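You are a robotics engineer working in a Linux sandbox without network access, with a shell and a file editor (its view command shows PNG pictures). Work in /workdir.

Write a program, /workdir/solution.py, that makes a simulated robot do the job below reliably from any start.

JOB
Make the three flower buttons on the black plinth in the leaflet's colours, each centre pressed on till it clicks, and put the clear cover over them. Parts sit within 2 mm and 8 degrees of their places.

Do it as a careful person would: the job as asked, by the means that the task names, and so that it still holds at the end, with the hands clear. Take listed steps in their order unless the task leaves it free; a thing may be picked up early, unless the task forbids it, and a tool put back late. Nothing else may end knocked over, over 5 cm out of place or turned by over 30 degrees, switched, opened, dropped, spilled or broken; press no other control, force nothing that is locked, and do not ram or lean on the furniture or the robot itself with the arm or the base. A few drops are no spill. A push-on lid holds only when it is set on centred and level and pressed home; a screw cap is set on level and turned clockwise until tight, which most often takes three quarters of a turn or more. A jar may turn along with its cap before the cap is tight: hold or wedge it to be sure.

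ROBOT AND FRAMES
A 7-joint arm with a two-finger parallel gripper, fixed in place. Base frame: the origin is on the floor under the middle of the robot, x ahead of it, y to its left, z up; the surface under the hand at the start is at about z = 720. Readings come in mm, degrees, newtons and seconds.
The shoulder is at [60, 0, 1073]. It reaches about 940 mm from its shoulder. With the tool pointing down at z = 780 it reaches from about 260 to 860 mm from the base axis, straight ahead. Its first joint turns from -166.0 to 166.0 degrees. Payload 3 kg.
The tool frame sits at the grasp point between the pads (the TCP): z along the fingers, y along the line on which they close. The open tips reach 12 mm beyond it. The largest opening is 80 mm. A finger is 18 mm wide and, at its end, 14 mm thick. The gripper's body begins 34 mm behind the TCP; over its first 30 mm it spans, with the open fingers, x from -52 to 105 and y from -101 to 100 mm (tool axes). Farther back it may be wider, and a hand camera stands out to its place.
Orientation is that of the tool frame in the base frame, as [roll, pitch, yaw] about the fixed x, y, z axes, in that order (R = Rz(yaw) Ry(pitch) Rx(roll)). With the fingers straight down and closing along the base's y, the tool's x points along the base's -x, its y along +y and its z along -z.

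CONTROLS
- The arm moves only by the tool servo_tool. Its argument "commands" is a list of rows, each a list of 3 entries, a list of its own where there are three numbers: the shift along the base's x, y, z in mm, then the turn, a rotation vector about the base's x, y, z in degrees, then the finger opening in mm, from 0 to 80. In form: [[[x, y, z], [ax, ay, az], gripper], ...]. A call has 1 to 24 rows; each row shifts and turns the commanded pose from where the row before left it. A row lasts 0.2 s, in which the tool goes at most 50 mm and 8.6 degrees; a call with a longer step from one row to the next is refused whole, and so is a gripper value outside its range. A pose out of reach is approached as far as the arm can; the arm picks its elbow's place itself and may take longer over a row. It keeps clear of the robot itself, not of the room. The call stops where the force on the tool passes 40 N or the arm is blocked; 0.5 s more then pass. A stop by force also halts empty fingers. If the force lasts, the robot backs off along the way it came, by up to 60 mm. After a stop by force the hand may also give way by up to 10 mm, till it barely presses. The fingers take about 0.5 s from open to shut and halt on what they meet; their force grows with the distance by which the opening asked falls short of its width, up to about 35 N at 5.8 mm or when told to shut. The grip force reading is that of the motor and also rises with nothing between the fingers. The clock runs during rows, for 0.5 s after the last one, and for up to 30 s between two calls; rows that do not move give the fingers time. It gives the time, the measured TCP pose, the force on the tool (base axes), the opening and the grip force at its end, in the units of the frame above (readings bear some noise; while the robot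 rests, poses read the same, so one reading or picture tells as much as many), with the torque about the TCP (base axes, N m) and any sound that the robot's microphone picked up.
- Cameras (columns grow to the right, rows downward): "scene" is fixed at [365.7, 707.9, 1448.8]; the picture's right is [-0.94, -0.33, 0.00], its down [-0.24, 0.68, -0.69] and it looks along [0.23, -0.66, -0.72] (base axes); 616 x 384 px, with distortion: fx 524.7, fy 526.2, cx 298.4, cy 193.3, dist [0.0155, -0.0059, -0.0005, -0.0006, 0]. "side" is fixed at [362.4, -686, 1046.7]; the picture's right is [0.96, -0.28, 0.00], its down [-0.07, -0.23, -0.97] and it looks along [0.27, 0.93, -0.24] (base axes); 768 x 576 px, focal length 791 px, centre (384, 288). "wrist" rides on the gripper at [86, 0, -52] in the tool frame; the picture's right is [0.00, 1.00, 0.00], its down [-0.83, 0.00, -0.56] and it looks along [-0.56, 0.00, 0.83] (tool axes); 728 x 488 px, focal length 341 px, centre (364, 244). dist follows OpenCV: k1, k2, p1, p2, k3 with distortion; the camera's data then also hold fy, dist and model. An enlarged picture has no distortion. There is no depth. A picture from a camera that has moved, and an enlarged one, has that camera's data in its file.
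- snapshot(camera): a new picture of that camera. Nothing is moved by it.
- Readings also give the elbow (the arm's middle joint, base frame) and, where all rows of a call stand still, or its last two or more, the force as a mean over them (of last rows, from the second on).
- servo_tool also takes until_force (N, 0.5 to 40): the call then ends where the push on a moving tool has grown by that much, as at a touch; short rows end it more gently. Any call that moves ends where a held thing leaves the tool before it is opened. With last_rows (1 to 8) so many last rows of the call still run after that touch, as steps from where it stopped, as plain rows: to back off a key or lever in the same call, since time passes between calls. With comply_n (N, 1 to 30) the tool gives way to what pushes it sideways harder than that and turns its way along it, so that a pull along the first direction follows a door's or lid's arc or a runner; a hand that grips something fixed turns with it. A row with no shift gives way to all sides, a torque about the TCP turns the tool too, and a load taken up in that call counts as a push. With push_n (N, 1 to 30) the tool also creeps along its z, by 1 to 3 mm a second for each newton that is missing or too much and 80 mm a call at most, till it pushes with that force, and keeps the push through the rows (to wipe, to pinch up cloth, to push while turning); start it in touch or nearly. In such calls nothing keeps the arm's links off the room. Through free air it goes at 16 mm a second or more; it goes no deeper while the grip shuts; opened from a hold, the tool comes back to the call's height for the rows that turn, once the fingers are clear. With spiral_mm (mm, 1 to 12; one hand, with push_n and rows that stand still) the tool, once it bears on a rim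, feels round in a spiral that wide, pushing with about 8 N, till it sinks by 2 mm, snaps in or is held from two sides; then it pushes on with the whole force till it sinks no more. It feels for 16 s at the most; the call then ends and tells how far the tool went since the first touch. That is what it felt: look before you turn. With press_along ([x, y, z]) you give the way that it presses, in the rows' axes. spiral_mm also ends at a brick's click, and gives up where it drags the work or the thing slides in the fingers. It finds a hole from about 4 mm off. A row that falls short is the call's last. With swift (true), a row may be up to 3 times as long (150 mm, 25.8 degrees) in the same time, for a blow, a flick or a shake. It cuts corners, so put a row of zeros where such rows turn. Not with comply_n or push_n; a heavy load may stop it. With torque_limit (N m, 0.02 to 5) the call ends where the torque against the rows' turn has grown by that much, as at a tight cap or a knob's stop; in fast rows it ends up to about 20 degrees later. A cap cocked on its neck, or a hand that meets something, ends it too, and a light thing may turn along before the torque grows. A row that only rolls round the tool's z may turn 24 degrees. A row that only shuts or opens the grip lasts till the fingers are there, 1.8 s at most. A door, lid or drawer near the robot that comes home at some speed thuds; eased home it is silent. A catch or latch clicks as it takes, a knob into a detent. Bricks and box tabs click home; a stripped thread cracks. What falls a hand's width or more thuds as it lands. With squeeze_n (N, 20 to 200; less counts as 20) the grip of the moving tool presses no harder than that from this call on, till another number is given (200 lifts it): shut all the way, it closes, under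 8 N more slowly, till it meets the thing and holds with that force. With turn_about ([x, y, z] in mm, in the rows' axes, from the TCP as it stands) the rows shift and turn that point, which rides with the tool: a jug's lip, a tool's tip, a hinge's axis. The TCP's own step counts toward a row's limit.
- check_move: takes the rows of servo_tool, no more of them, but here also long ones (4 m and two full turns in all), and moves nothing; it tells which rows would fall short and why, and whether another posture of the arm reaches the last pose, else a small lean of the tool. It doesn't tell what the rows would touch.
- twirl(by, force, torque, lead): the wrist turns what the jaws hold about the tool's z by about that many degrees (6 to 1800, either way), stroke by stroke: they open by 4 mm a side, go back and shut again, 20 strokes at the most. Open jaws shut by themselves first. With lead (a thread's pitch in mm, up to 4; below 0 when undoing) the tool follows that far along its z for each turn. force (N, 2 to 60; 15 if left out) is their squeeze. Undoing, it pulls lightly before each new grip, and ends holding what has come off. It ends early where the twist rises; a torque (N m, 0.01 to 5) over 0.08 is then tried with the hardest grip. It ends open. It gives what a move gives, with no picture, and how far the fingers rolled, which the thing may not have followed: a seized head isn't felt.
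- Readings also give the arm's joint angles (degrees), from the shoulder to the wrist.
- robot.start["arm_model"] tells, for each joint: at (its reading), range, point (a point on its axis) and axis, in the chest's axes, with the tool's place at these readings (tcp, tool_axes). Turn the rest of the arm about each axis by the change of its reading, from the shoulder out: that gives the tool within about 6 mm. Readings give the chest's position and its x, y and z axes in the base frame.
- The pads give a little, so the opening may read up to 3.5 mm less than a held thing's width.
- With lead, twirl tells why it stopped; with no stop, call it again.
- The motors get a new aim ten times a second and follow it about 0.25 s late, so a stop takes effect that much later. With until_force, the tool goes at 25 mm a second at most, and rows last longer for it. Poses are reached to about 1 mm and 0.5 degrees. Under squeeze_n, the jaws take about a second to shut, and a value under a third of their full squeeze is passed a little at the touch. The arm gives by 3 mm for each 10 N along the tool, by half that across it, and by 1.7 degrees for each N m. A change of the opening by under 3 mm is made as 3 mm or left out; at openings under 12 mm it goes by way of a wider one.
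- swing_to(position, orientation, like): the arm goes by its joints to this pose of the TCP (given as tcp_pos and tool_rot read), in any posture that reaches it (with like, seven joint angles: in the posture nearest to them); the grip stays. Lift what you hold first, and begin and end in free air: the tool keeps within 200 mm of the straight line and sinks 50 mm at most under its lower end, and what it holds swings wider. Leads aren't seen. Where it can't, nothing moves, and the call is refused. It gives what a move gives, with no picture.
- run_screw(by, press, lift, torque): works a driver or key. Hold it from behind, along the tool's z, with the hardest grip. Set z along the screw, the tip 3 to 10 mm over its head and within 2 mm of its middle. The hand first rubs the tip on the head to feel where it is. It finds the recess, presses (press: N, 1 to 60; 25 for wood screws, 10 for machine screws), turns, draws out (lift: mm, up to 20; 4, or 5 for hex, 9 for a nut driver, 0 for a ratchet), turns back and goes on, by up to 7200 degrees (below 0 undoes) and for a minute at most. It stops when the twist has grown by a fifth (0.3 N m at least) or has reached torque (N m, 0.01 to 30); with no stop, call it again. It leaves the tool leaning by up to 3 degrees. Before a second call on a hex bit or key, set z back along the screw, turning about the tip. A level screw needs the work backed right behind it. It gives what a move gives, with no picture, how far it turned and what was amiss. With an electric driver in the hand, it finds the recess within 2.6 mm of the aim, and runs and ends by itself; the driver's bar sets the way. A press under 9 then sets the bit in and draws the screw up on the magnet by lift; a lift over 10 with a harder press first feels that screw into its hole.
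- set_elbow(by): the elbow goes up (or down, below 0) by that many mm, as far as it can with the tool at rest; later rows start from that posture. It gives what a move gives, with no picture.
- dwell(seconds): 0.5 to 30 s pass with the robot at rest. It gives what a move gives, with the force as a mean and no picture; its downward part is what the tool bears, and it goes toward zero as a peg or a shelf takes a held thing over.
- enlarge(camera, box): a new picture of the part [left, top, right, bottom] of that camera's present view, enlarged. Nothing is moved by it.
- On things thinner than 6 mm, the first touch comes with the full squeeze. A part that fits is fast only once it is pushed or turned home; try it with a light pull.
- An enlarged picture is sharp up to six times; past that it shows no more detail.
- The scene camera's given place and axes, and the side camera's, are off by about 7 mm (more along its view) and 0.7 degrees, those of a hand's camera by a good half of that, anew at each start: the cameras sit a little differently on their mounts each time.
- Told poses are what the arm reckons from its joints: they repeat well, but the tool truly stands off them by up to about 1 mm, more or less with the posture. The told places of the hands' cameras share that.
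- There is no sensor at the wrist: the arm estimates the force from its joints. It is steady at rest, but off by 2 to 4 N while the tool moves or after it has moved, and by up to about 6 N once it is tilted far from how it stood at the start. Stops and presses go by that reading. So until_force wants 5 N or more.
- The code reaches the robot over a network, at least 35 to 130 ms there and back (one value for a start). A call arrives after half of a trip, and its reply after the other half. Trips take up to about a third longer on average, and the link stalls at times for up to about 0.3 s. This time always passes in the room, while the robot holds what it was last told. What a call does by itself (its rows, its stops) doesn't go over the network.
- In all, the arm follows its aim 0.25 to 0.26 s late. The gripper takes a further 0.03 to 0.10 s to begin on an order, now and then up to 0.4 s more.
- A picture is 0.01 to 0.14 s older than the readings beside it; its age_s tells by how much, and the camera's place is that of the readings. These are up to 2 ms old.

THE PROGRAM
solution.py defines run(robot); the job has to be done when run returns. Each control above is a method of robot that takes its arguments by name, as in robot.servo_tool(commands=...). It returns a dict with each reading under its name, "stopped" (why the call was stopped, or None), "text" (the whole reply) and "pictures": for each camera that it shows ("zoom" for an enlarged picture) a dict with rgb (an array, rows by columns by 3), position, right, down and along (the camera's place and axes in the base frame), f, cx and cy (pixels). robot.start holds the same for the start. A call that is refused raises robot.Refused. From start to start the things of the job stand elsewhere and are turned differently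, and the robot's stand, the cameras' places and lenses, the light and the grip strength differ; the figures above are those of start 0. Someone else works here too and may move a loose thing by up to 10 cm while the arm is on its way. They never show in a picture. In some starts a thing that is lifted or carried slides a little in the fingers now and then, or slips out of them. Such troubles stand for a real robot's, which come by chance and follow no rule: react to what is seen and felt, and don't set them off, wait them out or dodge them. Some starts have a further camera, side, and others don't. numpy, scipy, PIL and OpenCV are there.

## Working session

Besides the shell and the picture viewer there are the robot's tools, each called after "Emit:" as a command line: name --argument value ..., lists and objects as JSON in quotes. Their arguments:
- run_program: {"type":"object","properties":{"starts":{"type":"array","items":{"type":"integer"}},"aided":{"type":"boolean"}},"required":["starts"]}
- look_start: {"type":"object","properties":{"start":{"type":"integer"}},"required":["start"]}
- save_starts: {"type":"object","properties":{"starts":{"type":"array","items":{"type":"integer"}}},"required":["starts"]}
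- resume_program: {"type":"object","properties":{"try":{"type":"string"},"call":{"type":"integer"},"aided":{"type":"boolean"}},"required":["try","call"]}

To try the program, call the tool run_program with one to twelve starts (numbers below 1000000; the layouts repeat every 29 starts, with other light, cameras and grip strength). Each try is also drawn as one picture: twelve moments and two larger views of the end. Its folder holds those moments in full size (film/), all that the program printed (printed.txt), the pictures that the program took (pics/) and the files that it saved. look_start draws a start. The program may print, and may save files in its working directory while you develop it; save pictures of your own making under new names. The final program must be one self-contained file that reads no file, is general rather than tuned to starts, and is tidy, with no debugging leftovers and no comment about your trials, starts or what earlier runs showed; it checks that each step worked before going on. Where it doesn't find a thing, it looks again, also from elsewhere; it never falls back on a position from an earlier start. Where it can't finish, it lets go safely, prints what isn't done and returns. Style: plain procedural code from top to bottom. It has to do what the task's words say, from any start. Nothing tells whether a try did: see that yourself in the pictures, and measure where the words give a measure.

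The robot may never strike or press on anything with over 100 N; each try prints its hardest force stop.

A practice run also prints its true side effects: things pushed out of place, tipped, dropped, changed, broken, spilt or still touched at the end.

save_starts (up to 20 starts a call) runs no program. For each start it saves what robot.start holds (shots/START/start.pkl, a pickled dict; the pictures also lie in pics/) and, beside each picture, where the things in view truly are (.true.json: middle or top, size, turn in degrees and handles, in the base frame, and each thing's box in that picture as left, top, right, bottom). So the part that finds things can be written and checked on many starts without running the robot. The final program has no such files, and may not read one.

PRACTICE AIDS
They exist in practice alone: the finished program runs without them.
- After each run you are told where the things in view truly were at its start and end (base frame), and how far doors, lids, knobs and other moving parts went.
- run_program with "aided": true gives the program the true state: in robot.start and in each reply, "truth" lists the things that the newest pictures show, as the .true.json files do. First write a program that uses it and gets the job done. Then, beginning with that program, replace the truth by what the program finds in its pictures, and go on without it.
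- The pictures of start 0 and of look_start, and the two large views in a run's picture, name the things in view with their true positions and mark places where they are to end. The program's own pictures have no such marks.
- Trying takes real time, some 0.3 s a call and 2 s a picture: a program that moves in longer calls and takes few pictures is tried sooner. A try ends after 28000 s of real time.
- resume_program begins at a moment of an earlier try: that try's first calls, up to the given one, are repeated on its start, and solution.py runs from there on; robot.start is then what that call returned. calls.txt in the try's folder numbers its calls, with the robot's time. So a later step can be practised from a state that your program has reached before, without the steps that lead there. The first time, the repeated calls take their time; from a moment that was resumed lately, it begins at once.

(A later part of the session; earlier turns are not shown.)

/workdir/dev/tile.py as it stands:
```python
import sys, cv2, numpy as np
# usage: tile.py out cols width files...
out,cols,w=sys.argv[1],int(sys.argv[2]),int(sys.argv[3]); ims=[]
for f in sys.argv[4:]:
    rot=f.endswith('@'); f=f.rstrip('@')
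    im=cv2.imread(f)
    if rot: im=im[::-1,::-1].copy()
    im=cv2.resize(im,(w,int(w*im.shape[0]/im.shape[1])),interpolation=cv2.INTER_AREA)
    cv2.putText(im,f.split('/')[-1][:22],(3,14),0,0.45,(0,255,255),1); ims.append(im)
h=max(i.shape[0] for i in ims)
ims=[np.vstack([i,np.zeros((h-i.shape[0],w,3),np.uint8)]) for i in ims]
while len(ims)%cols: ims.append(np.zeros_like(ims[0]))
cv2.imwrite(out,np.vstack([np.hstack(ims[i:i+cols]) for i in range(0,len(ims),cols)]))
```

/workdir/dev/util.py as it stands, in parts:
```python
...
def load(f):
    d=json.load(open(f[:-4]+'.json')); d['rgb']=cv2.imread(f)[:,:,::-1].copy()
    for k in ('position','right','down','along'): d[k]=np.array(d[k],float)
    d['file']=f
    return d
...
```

Emit:
run_program --starts '[20,21,22,23,24,25,26,27,28]' --aided true

```text
start 20: the program ran to its end; ended at 91 s after 81 calls; force stops 0; side effects: none; picture: runs/014_start20/film.png
truly, at the start (base frame, mm): sample plinth middle [583.0, 53.0, 733.0], turned -178.0 degrees; button back middle [632.0, -26.0, 730.0], turned 116.0 degrees; large orange petal ring middle [673.0, 320.0, 742.0], turned -110.0 degrees; small white petal ring middle [720.0, 228.0, 742.0], turned -79.0 degrees; button back middle [773.0, -74.0, 730.0], turned -170.0 degrees; large pink petal ring middle [744.0, 293.0, 742.0], turned -93.0 degrees; small yellow petal ring middle [579.0, 281.0, 742.0], turned -62.0 degrees; button back middle [787.0, -178.0, 730.0], turned -41.0 degrees; large green petal ring middle [604.0, 346.0, 742.0], turned -76.0 degrees; small red petal ring middle [650.0, 254.0, 742.0], turned -45.0 degrees; clear cover middle [765.0, 83.0, 737.0], turned -85.0 degrees; button centre middle [598.0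, -18.0, 725.0], turned -125.0 degrees; button centre middle [807.0, -62.0, 725.0], turned -13.0 degrees; button centre middle [547.0, -18.0, 725.0], turned -66.0 degrees; parts rail middle [665.0, -95.0, 729.0], turned 0.0 degrees; green sieve middle [580.0, -257.0, 734.0], turned -81.0 degrees
truly, at the end (base frame, mm): sample plinth middle [583.0, 53.0, 733.0], turned -178.0 degrees; button back middle [632.0, -26.0, 730.0], turned 116.0 degrees; large orange petal ring middle [673.0, 320.0, 742.0], turned -110.0 degrees; small white petal ring middle [720.0, 228.0, 742.0], turned -79.0 degrees; button back middle [773.0, -74.0, 730.0], turned -170.0 degrees; large pink petal ring middle [744.0, 293.0, 742.0], turned -93.0 degrees; small yellow petal ring middle [579.0, 281.0, 742.0], turned -62.0 degrees; button back middle [787.0, -178.0, 730.0], turned -41.0 degrees; large green petal ring middle [604.0, 346.0, 742.0], turned -76.0 degrees; small red petal ring middle [650.0, 254.0, 742.0], turned -45.0 degrees; clear cover middle [765.0, 83.0, 737.0], turned -85.0 degrees; button centre middle [598.0, -18.0, 725.0], turned -125.0 degrees; button centre middle [807.0, -62.0, 725.0], turned -13.0 degrees; button centre middle [547.0, -18.0, 725.0], turned -66.0 degrees; parts rail middle [665.0, -95.0, 729.0], turned 0.0 degrees; leaflet middle [943.0, 67.0, 853.0], turned -90.0 degrees

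start 21: the program ran to its end; ended at 92 s after 81 calls; force stops 0; side effects: none; picture: runs/014_start21/film.png
truly, at the start (base frame, mm): sample plinth middle [586.0, 225.0, 733.0], turned 173.0 degrees; button back middle [525.0, 314.0, 730.0], turned -139.0 degrees; large orange petal ring middle [677.0, 421.0, 742.0], turned -88.0 degrees; small white petal ring middle [755.0, 354.0, 742.0], turned -57.0 degrees; button back middle [778.0, -31.0, 730.0], turned 21.0 degrees; large pink petal ring middle [752.0, 424.0, 742.0], turned -71.0 degrees; small yellow petal ring middle [605.0, 349.0, 742.0], turned -40.0 degrees; button back middle [706.0, -77.0, 730.0], turned 165.0 degrees; large green petal ring middle [603.0, 418.0, 742.0], turned -54.0 degrees; small red petal ring middle [680.0, 352.0, 742.0], turned -23.0 degrees; clear cover middle [760.0, 131.0, 737.0], turned -90.0 degrees; button centre middle [600.0, 100.0, 725.0], turned -47.0 degrees; button centre middle [695.0, 100.0, 725.0], turned 29.0 degrees; button centre middle [526.0, -52.0, 725.0], turned 123.0 degrees; parts rail middle [665.0, 5.0, 729.0], turned 0.0 degrees; green sieve middle [580.0, -157.0, 734.0], turned -81.0 degrees
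truly, at the end (base frame, mm): sample plinth middle [586.0, 225.0, 733.0], turned 173.0 degrees; button back middle [525.0, 314.0, 730.0], turned -139.0 degrees; large orange petal ring middle [677.0, 421.0, 742.0], turned -88.0 degrees; small white petal ring middle [755.0, 354.0, 742.0], turned -57.0 degrees; button back middle [778.0, -31.0, 730.0], turned 21.0 degrees; large pink petal ring middle [752.0, 424.0, 742.0], turned -71.0 degrees; small yellow petal ring middle [605.0, 349.0, 742.0], turned -40.0 degrees; button back middle [706.0, -77.0, 730.0], turned 165.0 degrees; large green petal ring middle [603.0, 418.0, 742.0], turned -54.0 degrees; small red petal ring middle [680.0, 352.0, 742.0], turned -23.0 degrees; clear cover middle [760.0, 131.0, 737.0], turned -90.0 degrees; button centre middle [600.0, 100.0, 725.0], turned -47.0 degrees; button centre middle [695.0, 100.0, 725.0], turned 29.0 degrees; button centre middle [462.0, 9.0, 725.0], turned 119.0 degrees; peg board middle [678.0, 388.0, 733.0], turned -88.0 degrees; parts rail middle [665.0, 5.0, 729.0], turned 0.0 degrees

start 22: the program ran to its end; ended at 89 s after 81 calls; force stops 0; side effects: none; picture: runs/014_start22/film.png
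truly, at the start (base frame, mm): sample plinth middle [705.0, 39.0, 733.0], turned 90.0 degrees; button back middle [563.0, 210.0, 730.0], turned -160.0 degrees; large orange petal ring middle [741.0, 328.0, 742.0], turned -102.0 degrees; small white petal ring middle [801.0, 245.0, 742.0], turned -71.0 degrees; button back middle [610.0, -158.0, 730.0], turned 9.0 degrees; large pink petal ring middle [815.0, 313.0, 742.0], turned -85.0 degrees; small yellow petal ring middle [654.0, 275.0, 742.0], turned -54.0 degrees; button back middle [805.0, -147.0, 730.0], turned -67.0 degrees; large green petal ring middle [668.0, 344.0, 742.0], turned -68.0 degrees; small red petal ring middle [728.0, 260.0, 742.0], turned -37.0 degrees; clear cover middle [798.0, 80.0, 737.0], turned -90.0 degrees; button centre middle [576.0, 11.0, 725.0], turned 48.0 degrees; button centre middle [850.0, -99.0, 725.0], turned -138.0 degrees; button centre middle [550.0, -63.0, 725.0], turned 152.0 degrees; parts rail middle [715.0, -95.0, 729.0], turned 0.0 degrees; peg board middle [734.0, 296.0, 733.0], turned -102.0 degrees
truly, at the end (base frame, mm): sample plinth middle [705.0, 39.0, 733.0], turned 90.0 degrees; button back middle [563.0, 210.0, 730.0], turned -160.0 degrees; large orange petal ring middle [741.0, 328.0, 742.0], turned -102.0 degrees; small white petal ring middle [801.0, 245.0, 742.0], turned -71.0 degrees; button back middle [610.0, -158.0, 730.0], turned 9.0 degrees; large pink petal ring middle [815.0, 313.0, 742.0], turned -85.0 degrees; small yellow petal ring middle [654.0, 275.0, 742.0], turned -54.0 degrees; button back middle [805.0, -147.0, 730.0], turned -67.0 degrees; large green petal ring middle [668.0, 344.0, 742.0], turned -68.0 degrees; small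 red petal ring middle [728.0, 260.0, 742.0], turned -37.0 degrees; clear cover middle [798.0, 80.0, 737.0], turned -90.0 degrees; button centre middle [608.0, -63.0, 725.0], turned 48.0 degrees; button centre middle [850.0, -99.0, 725.0], turned -138.0 degrees; button centre middle [550.0, -63.0, 725.0], turned 152.0 degrees; peg board middle [734.0, 296.0, 733.0], turned -102.0 degrees; parts rail middle [715.0, -95.0, 729.0], turned 0.0 degrees

start 23: the program ran to its end; ended at 97 s after 81 calls; force stops 0; side effects: none; picture: runs/014_start23/film.png
truly, at the start (base frame, mm): sample plinth middle [552.0, -1.0, 733.0], turned 173.0 degrees; button back middle [765.0, -138.0, 730.0], turned 33.0 degrees; large orange petal ring middle [634.0, 320.0, 742.0], turned -78.0 degrees; small white petal ring middle [722.0, 268.0, 742.0], turned -47.0 degrees; button back middle [635.0, -126.0, 730.0], turned -172.0 degrees; large pink petal ring middle [708.0, 336.0, 742.0], turned -61.0 degrees; small yellow petal ring middle [576.0, 237.0, 742.0], turned -30.0 degrees; button back middle [584.0, -159.0, 730.0], turned -177.0 degrees; large green petal ring middle [561.0, 305.0, 742.0], turned -44.0 degrees; small red petal ring middle [649.0, 253.0, 742.0], turned -13.0 degrees; clear cover middle [780.0, 27.0, 737.0], turned -88.0 degrees; button centre middle [541.0, 102.0, 725.0], turned -130.0 degrees; button centre middle [702.0, 133.0, 725.0], turned 73.0 degrees; button centre middle [704.0, 9.0, 725.0], turned 100.0 degrees; peg board middle [641.0, 288.0, 733.0], turned -78.0 degrees
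truly, at the end (base frame, mm): sample plinth middle [552.0, -1.0, 733.0], turned 173.0 degrees; button back middle [765.0, -138.0, 730.0], turned 33.0 degrees; large orange petal ring middle [634.0, 320.0, 742.0], turned -78.0 degrees; small white petal ring middle [722.0, 268.0, 742.0], turned -47.0 degrees; button back middle [635.0, -126.0, 730.0], turned -172.0 degrees; large pink petal ring middle [708.0, 336.0, 742.0], turned -61.0 degrees; small yellow petal ring middle [576.0, 237.0, 742.0], turned -30.0 degrees; button back middle [584.0, -159.0, 730.0], turned -177.0 degrees; large green petal ring middle [561.0, 305.0, 742.0], turned -44.0 degrees; small red petal ring middle [649.0, 253.0, 742.0], turned -13.0 degrees; clear cover middle [780.0, 27.0, 737.0], turned -88.0 degrees; button centre middle [541.0, 102.0, 725.0], turned -130.0 degrees; button centre middle [702.0, 133.0, 725.0], turned 73.0 degrees; button centre middle [704.0, 9.0, 725.0], turned 100.0 degrees; leaflet middle [941.0, 26.0, 853.0], turned -89.0 degrees; sieve lid middle [700.0, -257.0, 737.0], turned -90.0 degrees

start 24: the program ran to its end; ended at 99 s after 79 calls; force stops 0; side effects: none; picture: runs/014_start24/film.png
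truly, at the start (base frame, mm): sample plinth middle [704.0, 219.0, 733.0], turned -92.0 degrees; button back middle [807.0, 0.0, 730.0], turned -144.0 degrees; large orange petal ring middle [649.0, 463.0, 742.0], turned -87.0 degrees; small white petal ring middle [728.0, 397.0, 742.0], turned -56.0 degrees; button back middle [618.0, 210.0, 730.0], turned -19.0 degrees; large pink petal ring middle [725.0, 467.0, 742.0], turned -70.0 degrees; small yellow petal ring middle [579.0, 390.0, 742.0], turned -39.0 degrees; button back middle [552.0, 66.0, 730.0], turned 136.0 degrees; large green petal ring middle [575.0, 459.0, 742.0], turned -53.0 degrees; small red petal ring middle [654.0, 394.0, 742.0], turned -22.0 degrees; clear cover middle [825.0, 284.0, 737.0], turned -96.0 degrees; button centre middle [627.0, 306.0, 725.0], turned 174.0 degrees; button centre middle [785.0, 148.0, 725.0], turned 179.0 degrees; button centre middle [546.0, 24.0, 725.0], turned 148.0 degrees; green sieve middle [630.0, -107.0, 734.0], turned -81.0 degrees; orange sieve middle [630.0, -227.0, 734.0], turned -96.0 degrees
truly, at the end (base frame, mm): sample plinth middle [704.0, 219.0, 733.0], turned -92.0 degrees; button back middle [807.0, 0.0, 730.0], turned -144.0 degrees; large orange petal ring middle [649.0, 463.0, 742.0], turned -87.0 degrees; small white petal ring middle [728.0, 397.0, 742.0], turned -56.0 degrees; button back middle [618.0, 210.0, 730.0], turned -19.0 degrees; large pink petal ring middle [725.0, 467.0, 742.0], turned -70.0 degrees; small yellow petal ring middle [579.0, 390.0, 742.0], turned -39.0 degrees; button back middle [552.0, 66.0, 730.0], turned 136.0 degrees; large green petal ring middle [575.0, 459.0, 742.0], turned -53.0 degrees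; small red petal ring middle [654.0, 394.0, 742.0], turned -22.0 degrees; clear cover middle [825.0, 284.0, 737.0], turned -96.0 degrees; button centre middle [627.0, 306.0, 725.0], turned 174.0 degrees; button centre middle [785.0, 148.0, 725.0], turned 179.0 degrees; button centre middle [546.0, 24.0, 725.0], turned 148.0 degrees; green sieve middle [630.0, -107.0, 734.0], turned -81.0 degrees; parts rail middle [715.0, 55.0, 729.0], turned 0.0 degrees

start 25: the program ran to its end; ended at 98 s after 81 calls; force stops 0; side effects: none; picture: runs/014_start25/film.png
truly, at the start (base frame, mm): sample plinth middle [677.0, 105.0, 733.0], turned -87.0 degrees; button back middle [525.0, -19.0, 730.0], turned 145.0 degrees; large orange petal ring middle [680.0, 377.0, 742.0], turned -61.0 degrees; small white petal ring middle [780.0, 353.0, 742.0], turned -30.0 degrees; button back middle [722.0, -119.0, 730.0], turned -10.0 degrees; large pink petal ring middle [746.0, 414.0, 742.0], turned -44.0 degrees; small yellow petal ring middle [650.0, 280.0, 742.0], turned -13.0 degrees; button back middle [605.0, -94.0, 730.0], turned -115.0 degrees; large green petal ring middle [616.0, 340.0, 742.0], turned -27.0 degrees; small red petal ring middle [715.0, 317.0, 742.0], turned 4.0 degrees; clear cover middle [790.0, 99.0, 737.0], turned -82.0 degrees; button centre middle [801.0, -182.0, 725.0], turned -34.0 degrees; button centre middle [587.0, 53.0, 725.0], turned 87.0 degrees; button centre middle [676.0, -119.0, 725.0], turned 13.0 degrees; peg board middle [697.0, 348.0, 733.0], turned -61.0 degrees
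truly, at the end (base frame, mm): sample plinth middle [677.0, 105.0, 733.0], turned -87.0 degrees; button back middle [525.0, -19.0, 730.0], turned 145.0 degrees; large orange petal ring middle [680.0, 377.0, 742.0], turned -61.0 degrees; small white petal ring middle [780.0, 353.0, 742.0], turned -30.0 degrees; button back middle [722.0, -119.0, 730.0], turned -10.0 degrees; large pink petal ring middle [746.0, 414.0, 742.0], turned -44.0 degrees; small yellow petal ring middle [650.0, 280.0, 742.0], turned -13.0 degrees; button back middle [605.0, -94.0, 730.0], turned -115.0 degrees; large green petal ring middle [616.0, 340.0, 742.0], turned -27.0 degrees; small red petal ring middle [715.0, 317.0, 742.0], turned 4.0 degrees; clear cover middle [790.0, 99.0, 737.0], turned -82.0 degrees; button centre middle [801.0, -182.0, 725.0], turned -34.0 degrees; button centre middle [587.0, 53.0, 725.0], turned 87.0 degrees; button centre middle [676.0, -119.0, 725.0], turned 13.0 degrees; parts rail middle [665.0, -45.0, 729.0], turned 0.0 degrees; green sieve middle [580.0, -207.0, 734.0], turned -81.0 degrees

start 26: the program ran to its end; ended at 92 s after 81 calls; force stops 0; side effects: none; picture: runs/014_start26/film.png
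truly, at the start (base frame, mm): sample plinth middle [664.0, 45.0, 733.0], turned 6.0 degrees; button back middle [791.0, 144.0, 730.0], turned -88.0 degrees; large orange petal ring middle [696.0, 367.0, 742.0], turned -103.0 degrees; small white petal ring middle [755.0, 283.0, 742.0], turned -72.0 degrees; button back middle [746.0, -90.0, 730.0], turned 50.0 degrees; large pink petal ring middle [770.0, 351.0, 742.0], turned -86.0 degrees; small yellow petal ring middle [609.0, 316.0, 742.0], turned -55.0 degrees; button back middle [918.0, -27.0, 730.0], turned -1.0 degrees; large green petal ring middle [624.0, 384.0, 742.0], turned -69.0 degrees; small red petal ring middle [682.0, 300.0, 742.0], turned -38.0 degrees; clear cover middle [862.0, 178.0, 737.0], turned -97.0 degrees; button centre middle [853.0, 6.0, 725.0], turned 129.0 degrees; button centre middle [623.0, -74.0, 725.0], turned -28.0 degrees; button centre middle [739.0, 182.0, 725.0], turned 49.0 degrees; green sieve middle [680.0, -207.0, 734.0], turned -81.0 degrees; orange sieve middle [680.0, -327.0, 734.0], turned -96.0 degrees
truly, at the end (base frame, mm): sample plinth middle [664.0, 45.0, 733.0], turned 6.0 degrees; button back middle [791.0, 144.0, 730.0], turned -88.0 degrees; large orange petal ring middle [696.0, 367.0, 742.0], turned -103.0 degrees; small white petal ring middle [755.0, 283.0, 742.0], turned -72.0 degrees; button back middle [746.0, -90.0, 730.0], turned 50.0 degrees; large pink petal ring middle [770.0, 351.0, 742.0], turned -86.0 degrees; small yellow petal ring middle [609.0, 316.0, 742.0], turned -55.0 degrees; button back middle [918.0, -27.0, 730.0], turned -1.0 degrees; large green petal ring middle [624.0, 384.0, 742.0], turned -69.0 degrees; small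 red petal ring middle [682.0, 300.0, 742.0], turned -38.0 degrees; clear cover middle [862.0, 178.0, 737.0], turned -97.0 degrees; button centre middle [853.0, 6.0, 725.0], turned 129.0 degrees; button centre middle [623.0, -74.0, 725.0], turned -28.0 degrees; button centre middle [739.0, 182.0, 725.0], turned 49.0 degrees; leaflet middle [1041.0, 110.0, 853.0], turned -90.0 degrees; parts rail middle [765.0, -45.0, 729.0], turned 0.0 degrees

start 27: the program ran to its end; ended at 95 s after 81 calls; force stops 0; side effects: none; picture: runs/014_start27/film.png
truly, at the start (base frame, mm): sample plinth middle [558.0, 16.0, 733.0], turned 15.0 degrees; button back middle [522.0, -150.0, 730.0], turned -179.0 degrees; large orange petal ring middle [649.0, 307.0, 742.0], turned -120.0 degrees; small white petal ring middle [680.0, 209.0, 742.0], turned -89.0 degrees; button back middle [765.0, -159.0, 730.0], turned -172.0 degrees; large pink petal ring middle [715.0, 270.0, 742.0], turned -103.0 degrees; small yellow petal ring middle [550.0, 284.0, 742.0], turned -72.0 degrees; button back middle [538.0, -105.0, 730.0], turned -57.0 degrees; large green petal ring middle [585.0, 344.0, 742.0], turned -86.0 degrees; small red petal ring middle [616.0, 247.0, 742.0], turned -55.0 degrees; clear cover middle [760.0, 30.0, 737.0], turned -99.0 degrees; button centre middle [795.0, -180.0, 725.0], turned 84.0 degrees; button centre middle [484.0, -125.0, 725.0], turned 36.0 degrees; button centre middle [704.0, -177.0, 725.0], turned 41.0 degrees; green sieve middle [580.0, -257.0, 734.0], turned -81.0 degrees; parts rail middle [665.0, -95.0, 729.0], turned 0.0 degrees
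truly, at the end (base frame, mm): sample plinth middle [595.0, -18.0, 733.0], turned 16.0 degrees; button back middle [522.0, -150.0, 730.0], turned -179.0 degrees; large orange petal ring middle [649.0, 307.0, 742.0], turned -120.0 degrees; small white petal ring middle [680.0, 209.0, 742.0], turned -89.0 degrees; button back middle [765.0, -159.0, 730.0], turned -172.0 degrees; large pink petal ring middle [715.0, 270.0, 742.0], turned -103.0 degrees; small yellow petal ring middle [550.0, 284.0, 742.0], turned -72.0 degrees; button back middle [538.0, -105.0, 730.0], turned -57.0 degrees; large green petal ring middle [585.0, 344.0, 742.0], turned -86.0 degrees; small red petal ring middle [616.0, 247.0, 742.0], turned -55.0 degrees; clear cover middle [760.0, 30.0, 737.0], turned -99.0 degrees; button centre middle [795.0, -180.0, 725.0], turned 84.0 degrees; button centre middle [484.0, -125.0, 725.0], turned 36.0 degrees; button centre middle [704.0, -177.0, 725.0], turned 41.0 degrees; green sieve middle [580.0, -257.0, 734.0], turned -81.0 degrees; parts rail middle [665.0, -95.0, 729.0], turned 0.0 degrees

start 28: the program ran to its end; ended at 96 s after 81 calls; force stops 1, the hardest at 40 N; side effects: none; picture: runs/014_start28/film.png
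truly, at the start (base frame, mm): sample plinth middle [559.0, 115.0, 733.0], turned -75.0 degrees; button back middle [572.0, -99.0, 730.0], turned -50.0 degrees; large orange petal ring middle [602.0, 368.0, 742.0], turned -105.0 degrees; small white petal ring middle [657.0, 281.0, 742.0], turned -74.0 degrees; button back middle [699.0, 157.0, 730.0], turned -135.0 degrees; large pink petal ring middle [675.0, 348.0, 742.0], turned -88.0 degrees; small yellow petal ring middle [513.0, 320.0, 742.0], turned -57.0 degrees; button back middle [651.0, -104.0, 730.0], turned 101.0 degrees; large green petal ring middle [531.0, 387.0, 742.0], turned -71.0 degrees; small red petal ring middle [585.0, 301.0, 742.0], turned -40.0 degrees; clear cover middle [775.0, 88.0, 737.0], turned -98.0 degrees; button centre middle [654.0, 148.0, 725.0], turned -157.0 degrees; button centre middle [684.0, 59.0, 725.0], turned 42.0 degrees; button centre middle [442.0, -94.0, 725.0], turned 52.0 degrees; peg board middle [594.0, 336.0, 733.0], turned -105.0 degrees; parts rail middle [691.0, -60.0, 729.0], turned 4.0 degrees
truly, at the end (base frame, mm): sample plinth middle [559.0, 115.0, 733.0], turned -75.0 degrees; button back middle [572.0, -99.0, 730.0], turned -50.0 degrees; large orange petal ring middle [602.0, 368.0, 742.0], turned -105.0 degrees; small white petal ring middle [657.0, 281.0, 742.0], turned -74.0 degrees; button back middle [699.0, 157.0, 730.0], turned -135.0 degrees; large pink petal ring middle [675.0, 348.0, 742.0], turned -88.0 degrees; small yellow petal ring middle [513.0, 320.0, 742.0], turned -57.0 degrees; button back middle [651.0, -104.0, 730.0], turned 101.0 degrees; large green petal ring middle [531.0, 387.0, 742.0], turned -71.0 degrees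; small red petal ring middle [585.0, 301.0, 742.0], turned -40.0 degrees; clear cover middle [775.0, 88.0, 737.0], turned -98.0 degrees; button centre middle [654.0, 148.0, 725.0], turned -157.0 degrees; button centre middle [684.0, 59.0, 725.0], turned 42.0 degrees; button centre middle [442.0, -94.0, 725.0], turned 52.0 degrees; parts rail middle [691.0, -60.0, 729.0], turned 4.0 degrees; green sieve middle [580.0, -207.0, 734.0], turned -81.0 degrees
```

```bash
cd /workdir
grep -n "passed its limit" -B2 -A2 runs/014_start28/log.txt | cut -c1-260; for d in runs/01[1-4]_*; do echo $d $(grep " mount " $d/log.txt | cut -c1-140); done
```

```text
12-[47 38s]    servo 13  g80 [559.1, 115.5, 856.6] [179.9, 0.0, -18.4] F [1.1, -0.3, -1.0] o 80.0 mean force: [1.05, -0.39, -1.19]
13-[49 44s]    servo 23  g0 [567.3, 87.6, 773.4] [-179.9, 0.0, -168.3] F [0.1, -0.3, -0.6] o 0.0 mean force: [0.58, -0.21, -0.77]
14:[50 46s]    servo 12 {'until_force': 6.0} g0 [567.2, 88.0, 759.4] [-179.9, 0.1, -168.7] F [0.6, -0.7, 0.4] o 0.0 stops so far: 1, the hardest at 40 N stopped in row 10: the force on the tool passed its limit at 40 N (the readings are from after the stop); t
15-[51 47s]    servo 1  g0 [567.1, 87.9, 759.4] [-180.0, 0.1, -168.7] F [-2.0, -1.3, 7.6] o 0.0 stops so far: 1, the hardest at 40 N
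16-[52 48s]    servo 2  g0 [566.3, 88.8, 769.7] [-180.0, 0.0, -168.2] F [0.4, -0.7, -1.4] o 0.0 stops so far: 1, the hardest at 40 N
runs/011_start14
runs/011_start8
runs/012_start0 [52 45s] mount [-2.9 0.68 0.72 0.18 -0.38 0.46] [542.81 162.2 747. ] yaw 0.2 tilt 0.2 spread 0.19
runs/012_start1 [52 48s] mount [-3.77 -4.04 -0.1 -0.32 -0.25 -0.25] [588.33 104.53 747.3 ] yaw 119.9 tilt 0.2 spread 0.46
runs/012_start2 [52 49s] mount [ 2.55 -0.12 7.37 -0.16 -0.11 -0.05] [761.75 124.79 748.3 ] yaw -3.6 tilt 0.1 spread 0.31
runs/012_start3 [52 44s] mount [-2.82 5.24 -2.91 1.15 0.14 -0.08] [698.81 101.88 747.3 ] yaw -90.5 tilt 0.1 spread 0.56
runs/012_start4 [52 44s] mount [-2.44 2.11 -2. 0.25 -0.54 0.27] [694.08 10.88 747.4 ] yaw -90.0 tilt 0.1 spread 0.38
runs/012_start5 [52 45s] mount [-2.9 1.99 -0.22 0.09 0.04 0.28] [699.15 56.29 747.3 ] yaw -91.1 tilt 0.1 spread 0.21
runs/012_start6 [57 51s] mount [ -6.08 77.33 -122.76 0.22 -0.03 -0.25] [201.44 567.95 892.5 ] yaw 89.0 tilt 0.0 spread 0.16
runs/012_start7 [52 48s] mount [-25.29 9.75 10.16 3.35 7.11 7.91] [555.16 230.04 746.7 ] yaw 22.8 tilt 8.5 spread 0.19
runs/012_start9 [52 52s] mount [-1.34 1.46 3.3 -0.01 -0.27 -0.3 ] [510.39 113.84 747. ] yaw 170.2 tilt 0.1 spread 0.20
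runs/013_start10 [52 50s] mount [-6.6 3.49 -1.64 1.35 2.14 -0.42] [632.9 115.86 747.3 ] yaw -94.4 tilt 0.2 spread 0.60
runs/013_start11 [52 47s] mount [ 0.05 5.96 -1.73 -0.09 -0.29 -0.09] [467.33 -66.13 747.3 ] yaw 90.6 tilt 0.1 spread 0.18
runs/013_start12 [52 47s] mount [ 2.37 1.06 -5.36 0.35 0.26 0.29] [652.12 123.73 747.4 ] yaw -85.6 tilt 0.2 spread 0.24
runs/013_start13 [52 45s] mount [ 2.29 5.13 -4.89 1.18 -0.3 0.14] [723.47 70.73 746.9 ] yaw -88.1 tilt 2.1 spread 0.71
runs/013_start15 [52 49s] mount [ 0.07 -14.35 6.05 -1.42 1.34 0.94] [703.27 -1.2 735.6 ] yaw -92.9 tilt 2.1 spread 0.63
runs/013_start16 [52 47s] mount [-5.11 0.28 -1.23 0.29 0.02 0.55] [675.92 72.37 747.6 ] yaw -95.3 tilt 0.0 spread 0.31
runs/013_start17 [52 47s] mount [ 1.91 0.55 -1.17 0.34 0.02 -0.17] [579.48 144. 747. ] yaw 44.2 tilt 0.3 spread 0.27
runs/013_start18 [52 51s] mount [-0.39 -5.25 0.27 -0.46 -0.06 -0.04] [622.73 68.29 747.1 ] yaw -177.3 tilt 0.0 spread 0.23
runs/013_start19 [52 47s] mount [ 1.57 -0.21 -8.1 1.5 -2.06 1.38] [523.43 187.39 747.7 ] yaw 175.8 tilt 0.7 spread 0.99
runs/014_start20 [52 45s] mount [-0.99 -2.13 7.08 -0.02 -0.11 -0.1 ] [582.98 54.31 747.1 ] yaw -177.6 tilt 0.1 spread 0.17
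runs/014_start21 [52 46s] mount [ 0.46 4.93 3.63 0.01 -0.03 -0.12] [585.89 225.63 747.7 ] yaw 172.7 tilt 0.4 spread 0.46
runs/014_start22 [52 44s] mount [ 0.93 -0.92 6.05 0.23 -0.09 -0.15] [706.27 38.9 747.5 ] yaw 89.6 tilt 0.2 spread 0.22
runs/014_start23 [52 48s] mount [ 5.3 -4.69 2.29 -0.03 -0.09 -0.67] [552.93 -0.89 747.2 ] yaw 173.3 tilt 0.1 spread 0.21
runs/014_start24 [52 44s] mount [-3.06 6.19 -1.42 1.99 1.07 0.97] [703.84 221.37 747.2 ] yaw -92.6 tilt 0.7 spread 0.36
runs/014_start25 [52 49s] mount [ 0.44 -1.19 0.17 -0. -0.45 0.14] [676.85 105.8 746.1 ] yaw -87.3 tilt 0.1 spread 0.45
runs/014_start26 [52 46s] mount [-2.19 -4.74 -4.1 -0.06 0.31 -0.29] [663.66 44.51 746.8 ] yaw 6.4 tilt 0.2 spread 0.29
runs/014_start27 [52 47s] mount [ 1.76 -3.51 5.34 0.56 1. 1.78] [559. 20.04 740.4 ] yaw 15.1 tilt 1.3 spread 0.34
runs/014_start28 [52 48s] mount [-1.92 1.29 3.77 0.25 0.28 0.31] [559.07 114.83 747.4 ] yaw -74.6 tilt 0.2 spread 0.11grep: runs/011_start14/log.txt: No such file or directory
grep: runs/011_start8/log.txt: No such file or directory
```

```bash
cd /workdir; grep -v "mean force" runs/012_start6/log.txt | cut -c1-330 | sed -n 1,12p; grep -h "\[5[0-6] " runs/012_start6/log.txt | cut -c1-400; python3 dev/tile.py dev/m.png 6 300 $(for s in 013_start10 013_start13 013_start19 014_start24 012_start3; do ls runs/$s/pics/*zoom.png | sed -n 25,30p; done)
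```

```text
[1 2s]    servo 17  g80 [-56.0, 370.4, 1051.8] [-180.0, 0.1, -165.8] F [1.1, 0.3, -0.7] o 80.0 out of reach, approached as far as the arm can: row 4 (row 4: the arm would meet the robot's body; short by 11.0 mm and 1.0 degrees)
[7 4s]    servo 12  g80 [-56.5, 370.4, 1051.9] [-180.0, 0.2, -165.9] F [1.0, 0.1, -0.5] o 80.0 out of reach, approached as far as the arm can: row 1 (row 1: the arm would meet the robot's body; short by 22.0 mm and 7.0 degrees)
[19 10s]    servo 10  g80 [-79.0, 550.3, 977.9] [-179.7, -0.3, -81.3] F [-0.6, -0.8, 0.8] o 80.0 out of reach, approached as far as the arm can: row 3 (row 3: the arm would meet the robot's body; short by 8.0 mm and 0.0 degrees)
[25 11s]    servo 11  g80 [-77.8, 551.0, 978.2] [-179.7, -0.2, -81.3] F [0.5, 0.3, 0.0] o 80.0 out of reach, approached as far as the arm can: row 1 (row 1: the arm would meet the robot's body; short by 33.0 mm and 3.0 degrees)
[31 13s]    servo 17  g80 [-55.6, 552.6, 976.6] [179.9, -0.2, -83.6] F [-0.2, 1.8, -0.4] o 80.0 out of reach, approached as far as the arm can: row 1 (row 1: the arm would meet the robot's body; short by 11.0 mm and 1.0 degrees)
[37 15s]    servo 11  g80 [4.2, 494.4, 933.8] [179.8, 0.0, -93.2] F [-0.2, 1.1, 0.7] o 80.0 out of reach, approached as far as the arm can: row 4 (row 4: the arm would meet the robot's body; short by 30.0 mm and 3.0 degrees)
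[39 16s]    servo 10  g80 [4.1, 494.5, 933.8] [179.9, 0.0, -93.1] F [-0.3, 1.1, 0.7] o 80.0 out of reach, approached as far as the arm can: row 1 (row 1: the arm would meet the robot's body; short by 30.0 mm and 2.0 degrees)
[41 17s]    servo 16  g80 [4.7, 493.5, 932.7] [179.9, 0.0, -93.6] F [-0.2, 1.1, 0.1] o 80.0 out of reach, approached as far as the arm can: row 1 (row 1: the arm would meet the robot's body; short by 16.0 mm and 7.0 degrees)
[43 18s]    servo 10  g80 [4.7, 493.5, 932.7] [179.9, 0.0, -93.6] F [-0.3, 1.1, 0.1] o 80.0 out of reach, approached as far as the arm can: row 1 (row 1: the arm would meet the robot's body; short by 32.0 mm and 2.0 degrees)
[45 19s]    servo 12  g80 [4.7, 493.5, 932.8] [179.9, 0.0, -93.6] F [-0.2, 1.1, 0.2] o 80.0 out of reach, approached as far as the arm can: row 1 (row 1: the arm would meet the robot's body; short by 25.0 mm and 7.0 degrees)
[47 20s]    servo 21  g80 [11.2, 485.2, 928.6] [-179.9, 0.2, -86.1] F [-1.2, 0.3, 0.6] o 80.0 out of reach, approached as far as the arm can: row 2 (row 2: the arm would meet the robot's body; short by 11.0 mm and 7.0 degrees)
[49 22s]    servo 11  g0 [36.9, 500.5, 910.2] [-179.8, 0.0, -89.2] F [-0.8, 0.5, -0.4] o 0.0 out of reach, approached as far as the arm can: row 2 (row 2: the arm would meet the robot's body; short by 29.0 mm and 3.0 degrees)
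[50 27s]    servo 24 {'until_force': 6.0} g0 [40.0, 503.0, 907.6] [-179.8, 0.1, -89.7] F [0.7, 1.4, 0.0] o 0.0
[51 32s]    servo 24 {'until_force': 6.0} g0 [40.0, 503.0, 907.6] [-179.8, 0.1, -89.7] F [0.6, 1.5, 0.0] o 0.0
[52 38s]    servo 24 {'until_force': 6.0} g0 [40.0, 503.0, 907.6] [-179.8, 0.1, -89.7] F [0.6, 1.5, 0.0] o 0.0
[53 43s]    servo 24 {'until_force': 6.0} g0 [40.0, 503.0, 907.6] [-179.8, 0.1, -89.7] F [0.6, 1.5, 0.1] o 0.0
[54 48s]    servo 24 {'until_force': 6.0} g0 [40.0, 503.0, 907.6] [-179.8, 0.1, -89.7] F [0.7, 1.5, 0.1] o 0.0
[55 50s]    servo 4 {'until_force': 6.0} g0 [40.0, 503.0, 907.6] [-179.8, 0.1, -89.7] F [0.7, 1.6, 0.0] o 0.0
[56 51s]    servo 1  g0 [39.9, 502.8, 904.5] [-179.8, 0.1, -89.7] F [0.1, -0.7, 0.3] o 0.0
```

View /workdir/dev/m.png

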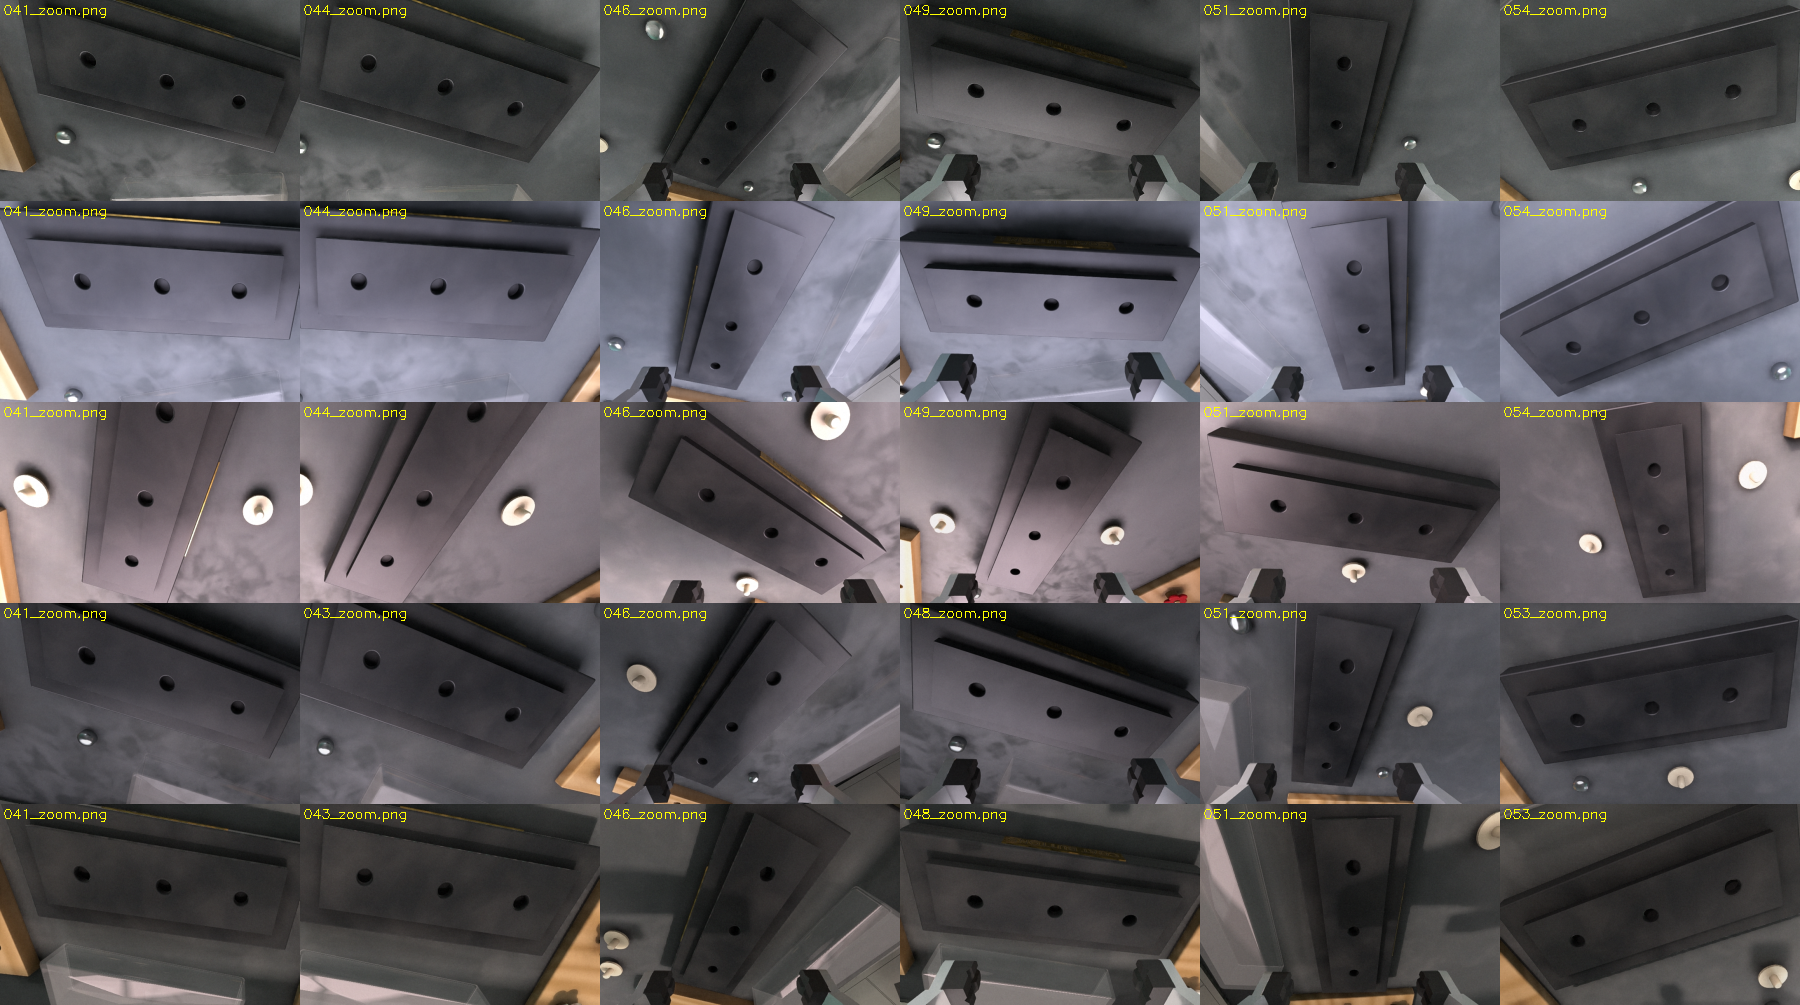

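```bash
cd /workdir; head -c 1500 runs/012_start6/calls.txt; python3 - <<'E'
import pickle
for s in (6,35,0,9):
    d=pickle.load(open(f'/workdir/shots/{s}/start.pkl','rb'))
    print(s,{k:v for k,v in d.items() if k not in ('pictures','text','arm_model','truth')})
d=pickle.load(open(f'/workdir/shots/6/start.pkl','rb')); print(d['arm_model'])
E
python3 dev/tile.py dev/m.png 3 600 $(ls runs/012_start6/film/* | sed -n '1p;4p;12p') shots/6/pics/000_scene.png shots/6/pics/000_side.png shots/6/pics/000_wrist.png 2>&1 | tail -1; ls runs/012_start6/film shots/6/pics
```

```text
1 2.4 s servo_tool
2 2.4 s snapshot
3 2.5 s enlarge
4 2.6 s enlarge
5 2.7 s enlarge
6 2.8 s enlarge
7 3.6 s servo_tool
8 3.7 s snapshot
9 3.8 s enlarge
10 3.9 s enlarge
11 4.0 s enlarge
12 4.1 s enlarge
13 8.0 s servo_tool
14 8.1 s snapshot
15 8.2 s enlarge
16 8.3 s enlarge
17 8.4 s enlarge
18 8.5 s enlarge
19 9.7 s servo_tool
20 9.8 s snapshot
21 9.9 s enlarge
22 10.0 s enlarge
23 10.1 s enlarge
24 10.2 s enlarge
25 11.0 s servo_tool
26 11.1 s snapshot
27 11.2 s enlarge
28 11.3 s enlarge
29 11.3 s enlarge
30 11.4 s enlarge
31 12.6 s servo_tool
32 12.7 s snapshot
33 12.8 s enlarge
34 12.8 s enlarge
35 12.9 s enlarge
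36 13.1 s enlarge
37 15.2 s servo_tool
38 15.3 s enlarge
39 16.1 s servo_tool
40 16.2 s enlarge
41 17.0 s servo_tool
42 17.1 s enlarge
43 17.9 s servo_tool
44 18.0 s enlarge
45 18.8 s servo_tool
46 18.9 s enlarge
47 20.4 s servo_tool
48 20.4 s enlarge
49 21.5 s servo_tool
50 26.9 s servo_tool
51 32.3 s servo_tool
52 37.7 s servo_tool
53 43.1 s servo_tool
54 48.5 s servo_tool
55 49.9 s servo_tool
56 50.6 s servo_tool
57 51.4 s servo_tool
58 54.7 s servo_tool
59 54.8 s enlarge
60 55.6 s servo_tool
61 55.7 s enlarge
62 56.5 s servo_tool
63 56.6 s enlarge
64 57.4 s servo_tool
65 57.5 s enlarge
66 58.3 s servo_tool
67 58.4 s enlarge
68 59.2 s servo_tool
69 59.3 s enlarge
70 60.1 s servo_tool
71 60.2 s enlarge
72 61.0 s servo_tool
73 61.1 s enlarge
74 61.9 s servo_tool
75 62.0 s enlarge
76 62.8 s servo_tool
77 62.9 s enlarge
78 63.7 s servo_tool
79 63.7 s enlarge
80 64.6 {'stopped': None, 't': 0.0, 'tcp_pos': [-174.0, 367.0, 1074.2], 'tool_rot': [179.9, 0.0, 179.9], 'ft_force': [0.0, 0.0, 0.0], 'moment': [0.0, 0.0, 0.0], 'opening': 80.0, 'finger_force': 0.1, 'joint angles': [55.4, -40.6, 58.7, 136.7, 35.9, 71.2, 93.6], 'elbow': [-96.1, -102.0, 1340.9], 'chest position': [0.0, -0.0, 1072.9], 'chest axes': [[1.0, -0.0002, 0.0], [0.0002, 1.0, 0.0], [0.0, 0.0, 1.0]]}
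35 {'stopped': None, 't': 0.0, 'tcp_pos': [55.7, 480.2, 1044.3], 'tool_rot': [-180.0, 0.0, -180.0], 'ft_force': [0.0, 0.0, 0.0], 'moment': [0.0, 0.0, 0.0], 'opening': 79.9, 'finger_force': 0.0, 'joint angles': [59.6, -11.2, 30.0, 133.7, 6.7, 56.3, 85.4], 'elbow': [28.9, 28.1, 1397.1], 'chest position': [-0.2, -0.0, 1073.0], 'chest axes': [[1.0, -0.0002, 0.0], [0.0002, 1.0, 0.0], [0.0, 0.0, 1.0]]}
0 {'stopped': None, 't': 0.0, 'tcp_pos': [511.1, -31.3, 968.4], 'tool_rot': [180.0, -0.1, 180.0], 'ft_force': [0.0, 0.0, 0.0], 'moment': [0.0, 0.0, 0.0], 'opening': 80.0, 'finger_force': 0.1, 'joint angles': [5.5, -7.7, -9.5, 144.1, -1.8, 43.6, -2.6], 'elbow': [98.9, -10.0, 1396.9], 'chest position': [-0.0, 0.1, 1073.0], 'chest axes': [[1.0, 0.0, 0.0], [0.0, 1.0, 0.0], [0.0, 0.0, 1.0]]}
9 {'stopped': None, 't': 0.0, 'tcp_pos': [212.3, 432.9, 1038.3], 'tool_rot': [-180.0, 0.0, -180.0], 'ft_force': [0.0, 0.0, 0.0], 'moment': [0.0, 0.0, 0.0], 'opening': 79.9, 'finger_force': 0.0, 'joint angles': [69.7, -12.9, 0.9, 138.1, 0.2, 54.8, 70.5], 'elbow': [62.0, 10.0, 1398.8], 'chest position': [0.0, 0.0, 1072.9], 'chest axes': [[1.0, -0.0004, 0.0], [0.0004, 1.0, 0.0], [0.0, 0.0, 1.0]]}
{'at': [55.37, -40.61, 58.69, 136.69, 35.91, 71.24, 93.64], 'range': [[-164.0, 164.0], [-99.0, 99.0], [-164.0, 164.0], [6.0, 174.0], [-164.0, 164.0], [-33.0, 179.0], [-209.0, 119.0]], 'point': [[60.0, 0.0, 0.0], [60.0, 0.0, 0.0], [-56.9, -169.3, 239.9], [-96.4, -102.4, 267.8], [-168.8, 278.9, 208.0], [-168.8, 278.9, 208.0], [-174.3, 366.9, 101.1]], 'axis': [[0.0, 0.0, 1.0], [-0.8228, 0.5683, 0.0], [-0.3699, -0.5356, 0.7591], [-0.7962, -0.2383, -0.5562], [-0.0592, 0.9454, -0.3204], [-0.998, -0.0627, -0.0007], [0.0006, 0.0014, -1.0]], 'slides': [False, False, False, False, False, False, False], 'tcp': [-174.2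, 367.1, 1.1], 'tool_axes': [[-1.0, 0.0008, -0.0006], [0.0008, 1.0, 0.0014], [0.0006, 0.0014, -1.0]]}
runs/012_start6/film:
00_0s.png
01_8s.png
02_13s.png
03_19s.png
04_27s.png
05_32s.png
06_43s.png
07_48s.png
08_55s.png
09_60s.png
10_66s.png
11_66s.png

shots/6/pics:
000_scene.json
000_scene.png
000_scene.true.json
000_side.json
000_side.png
000_side.true.json
000_wrist.json
000_wrist.png
000_wrist.true.json
```

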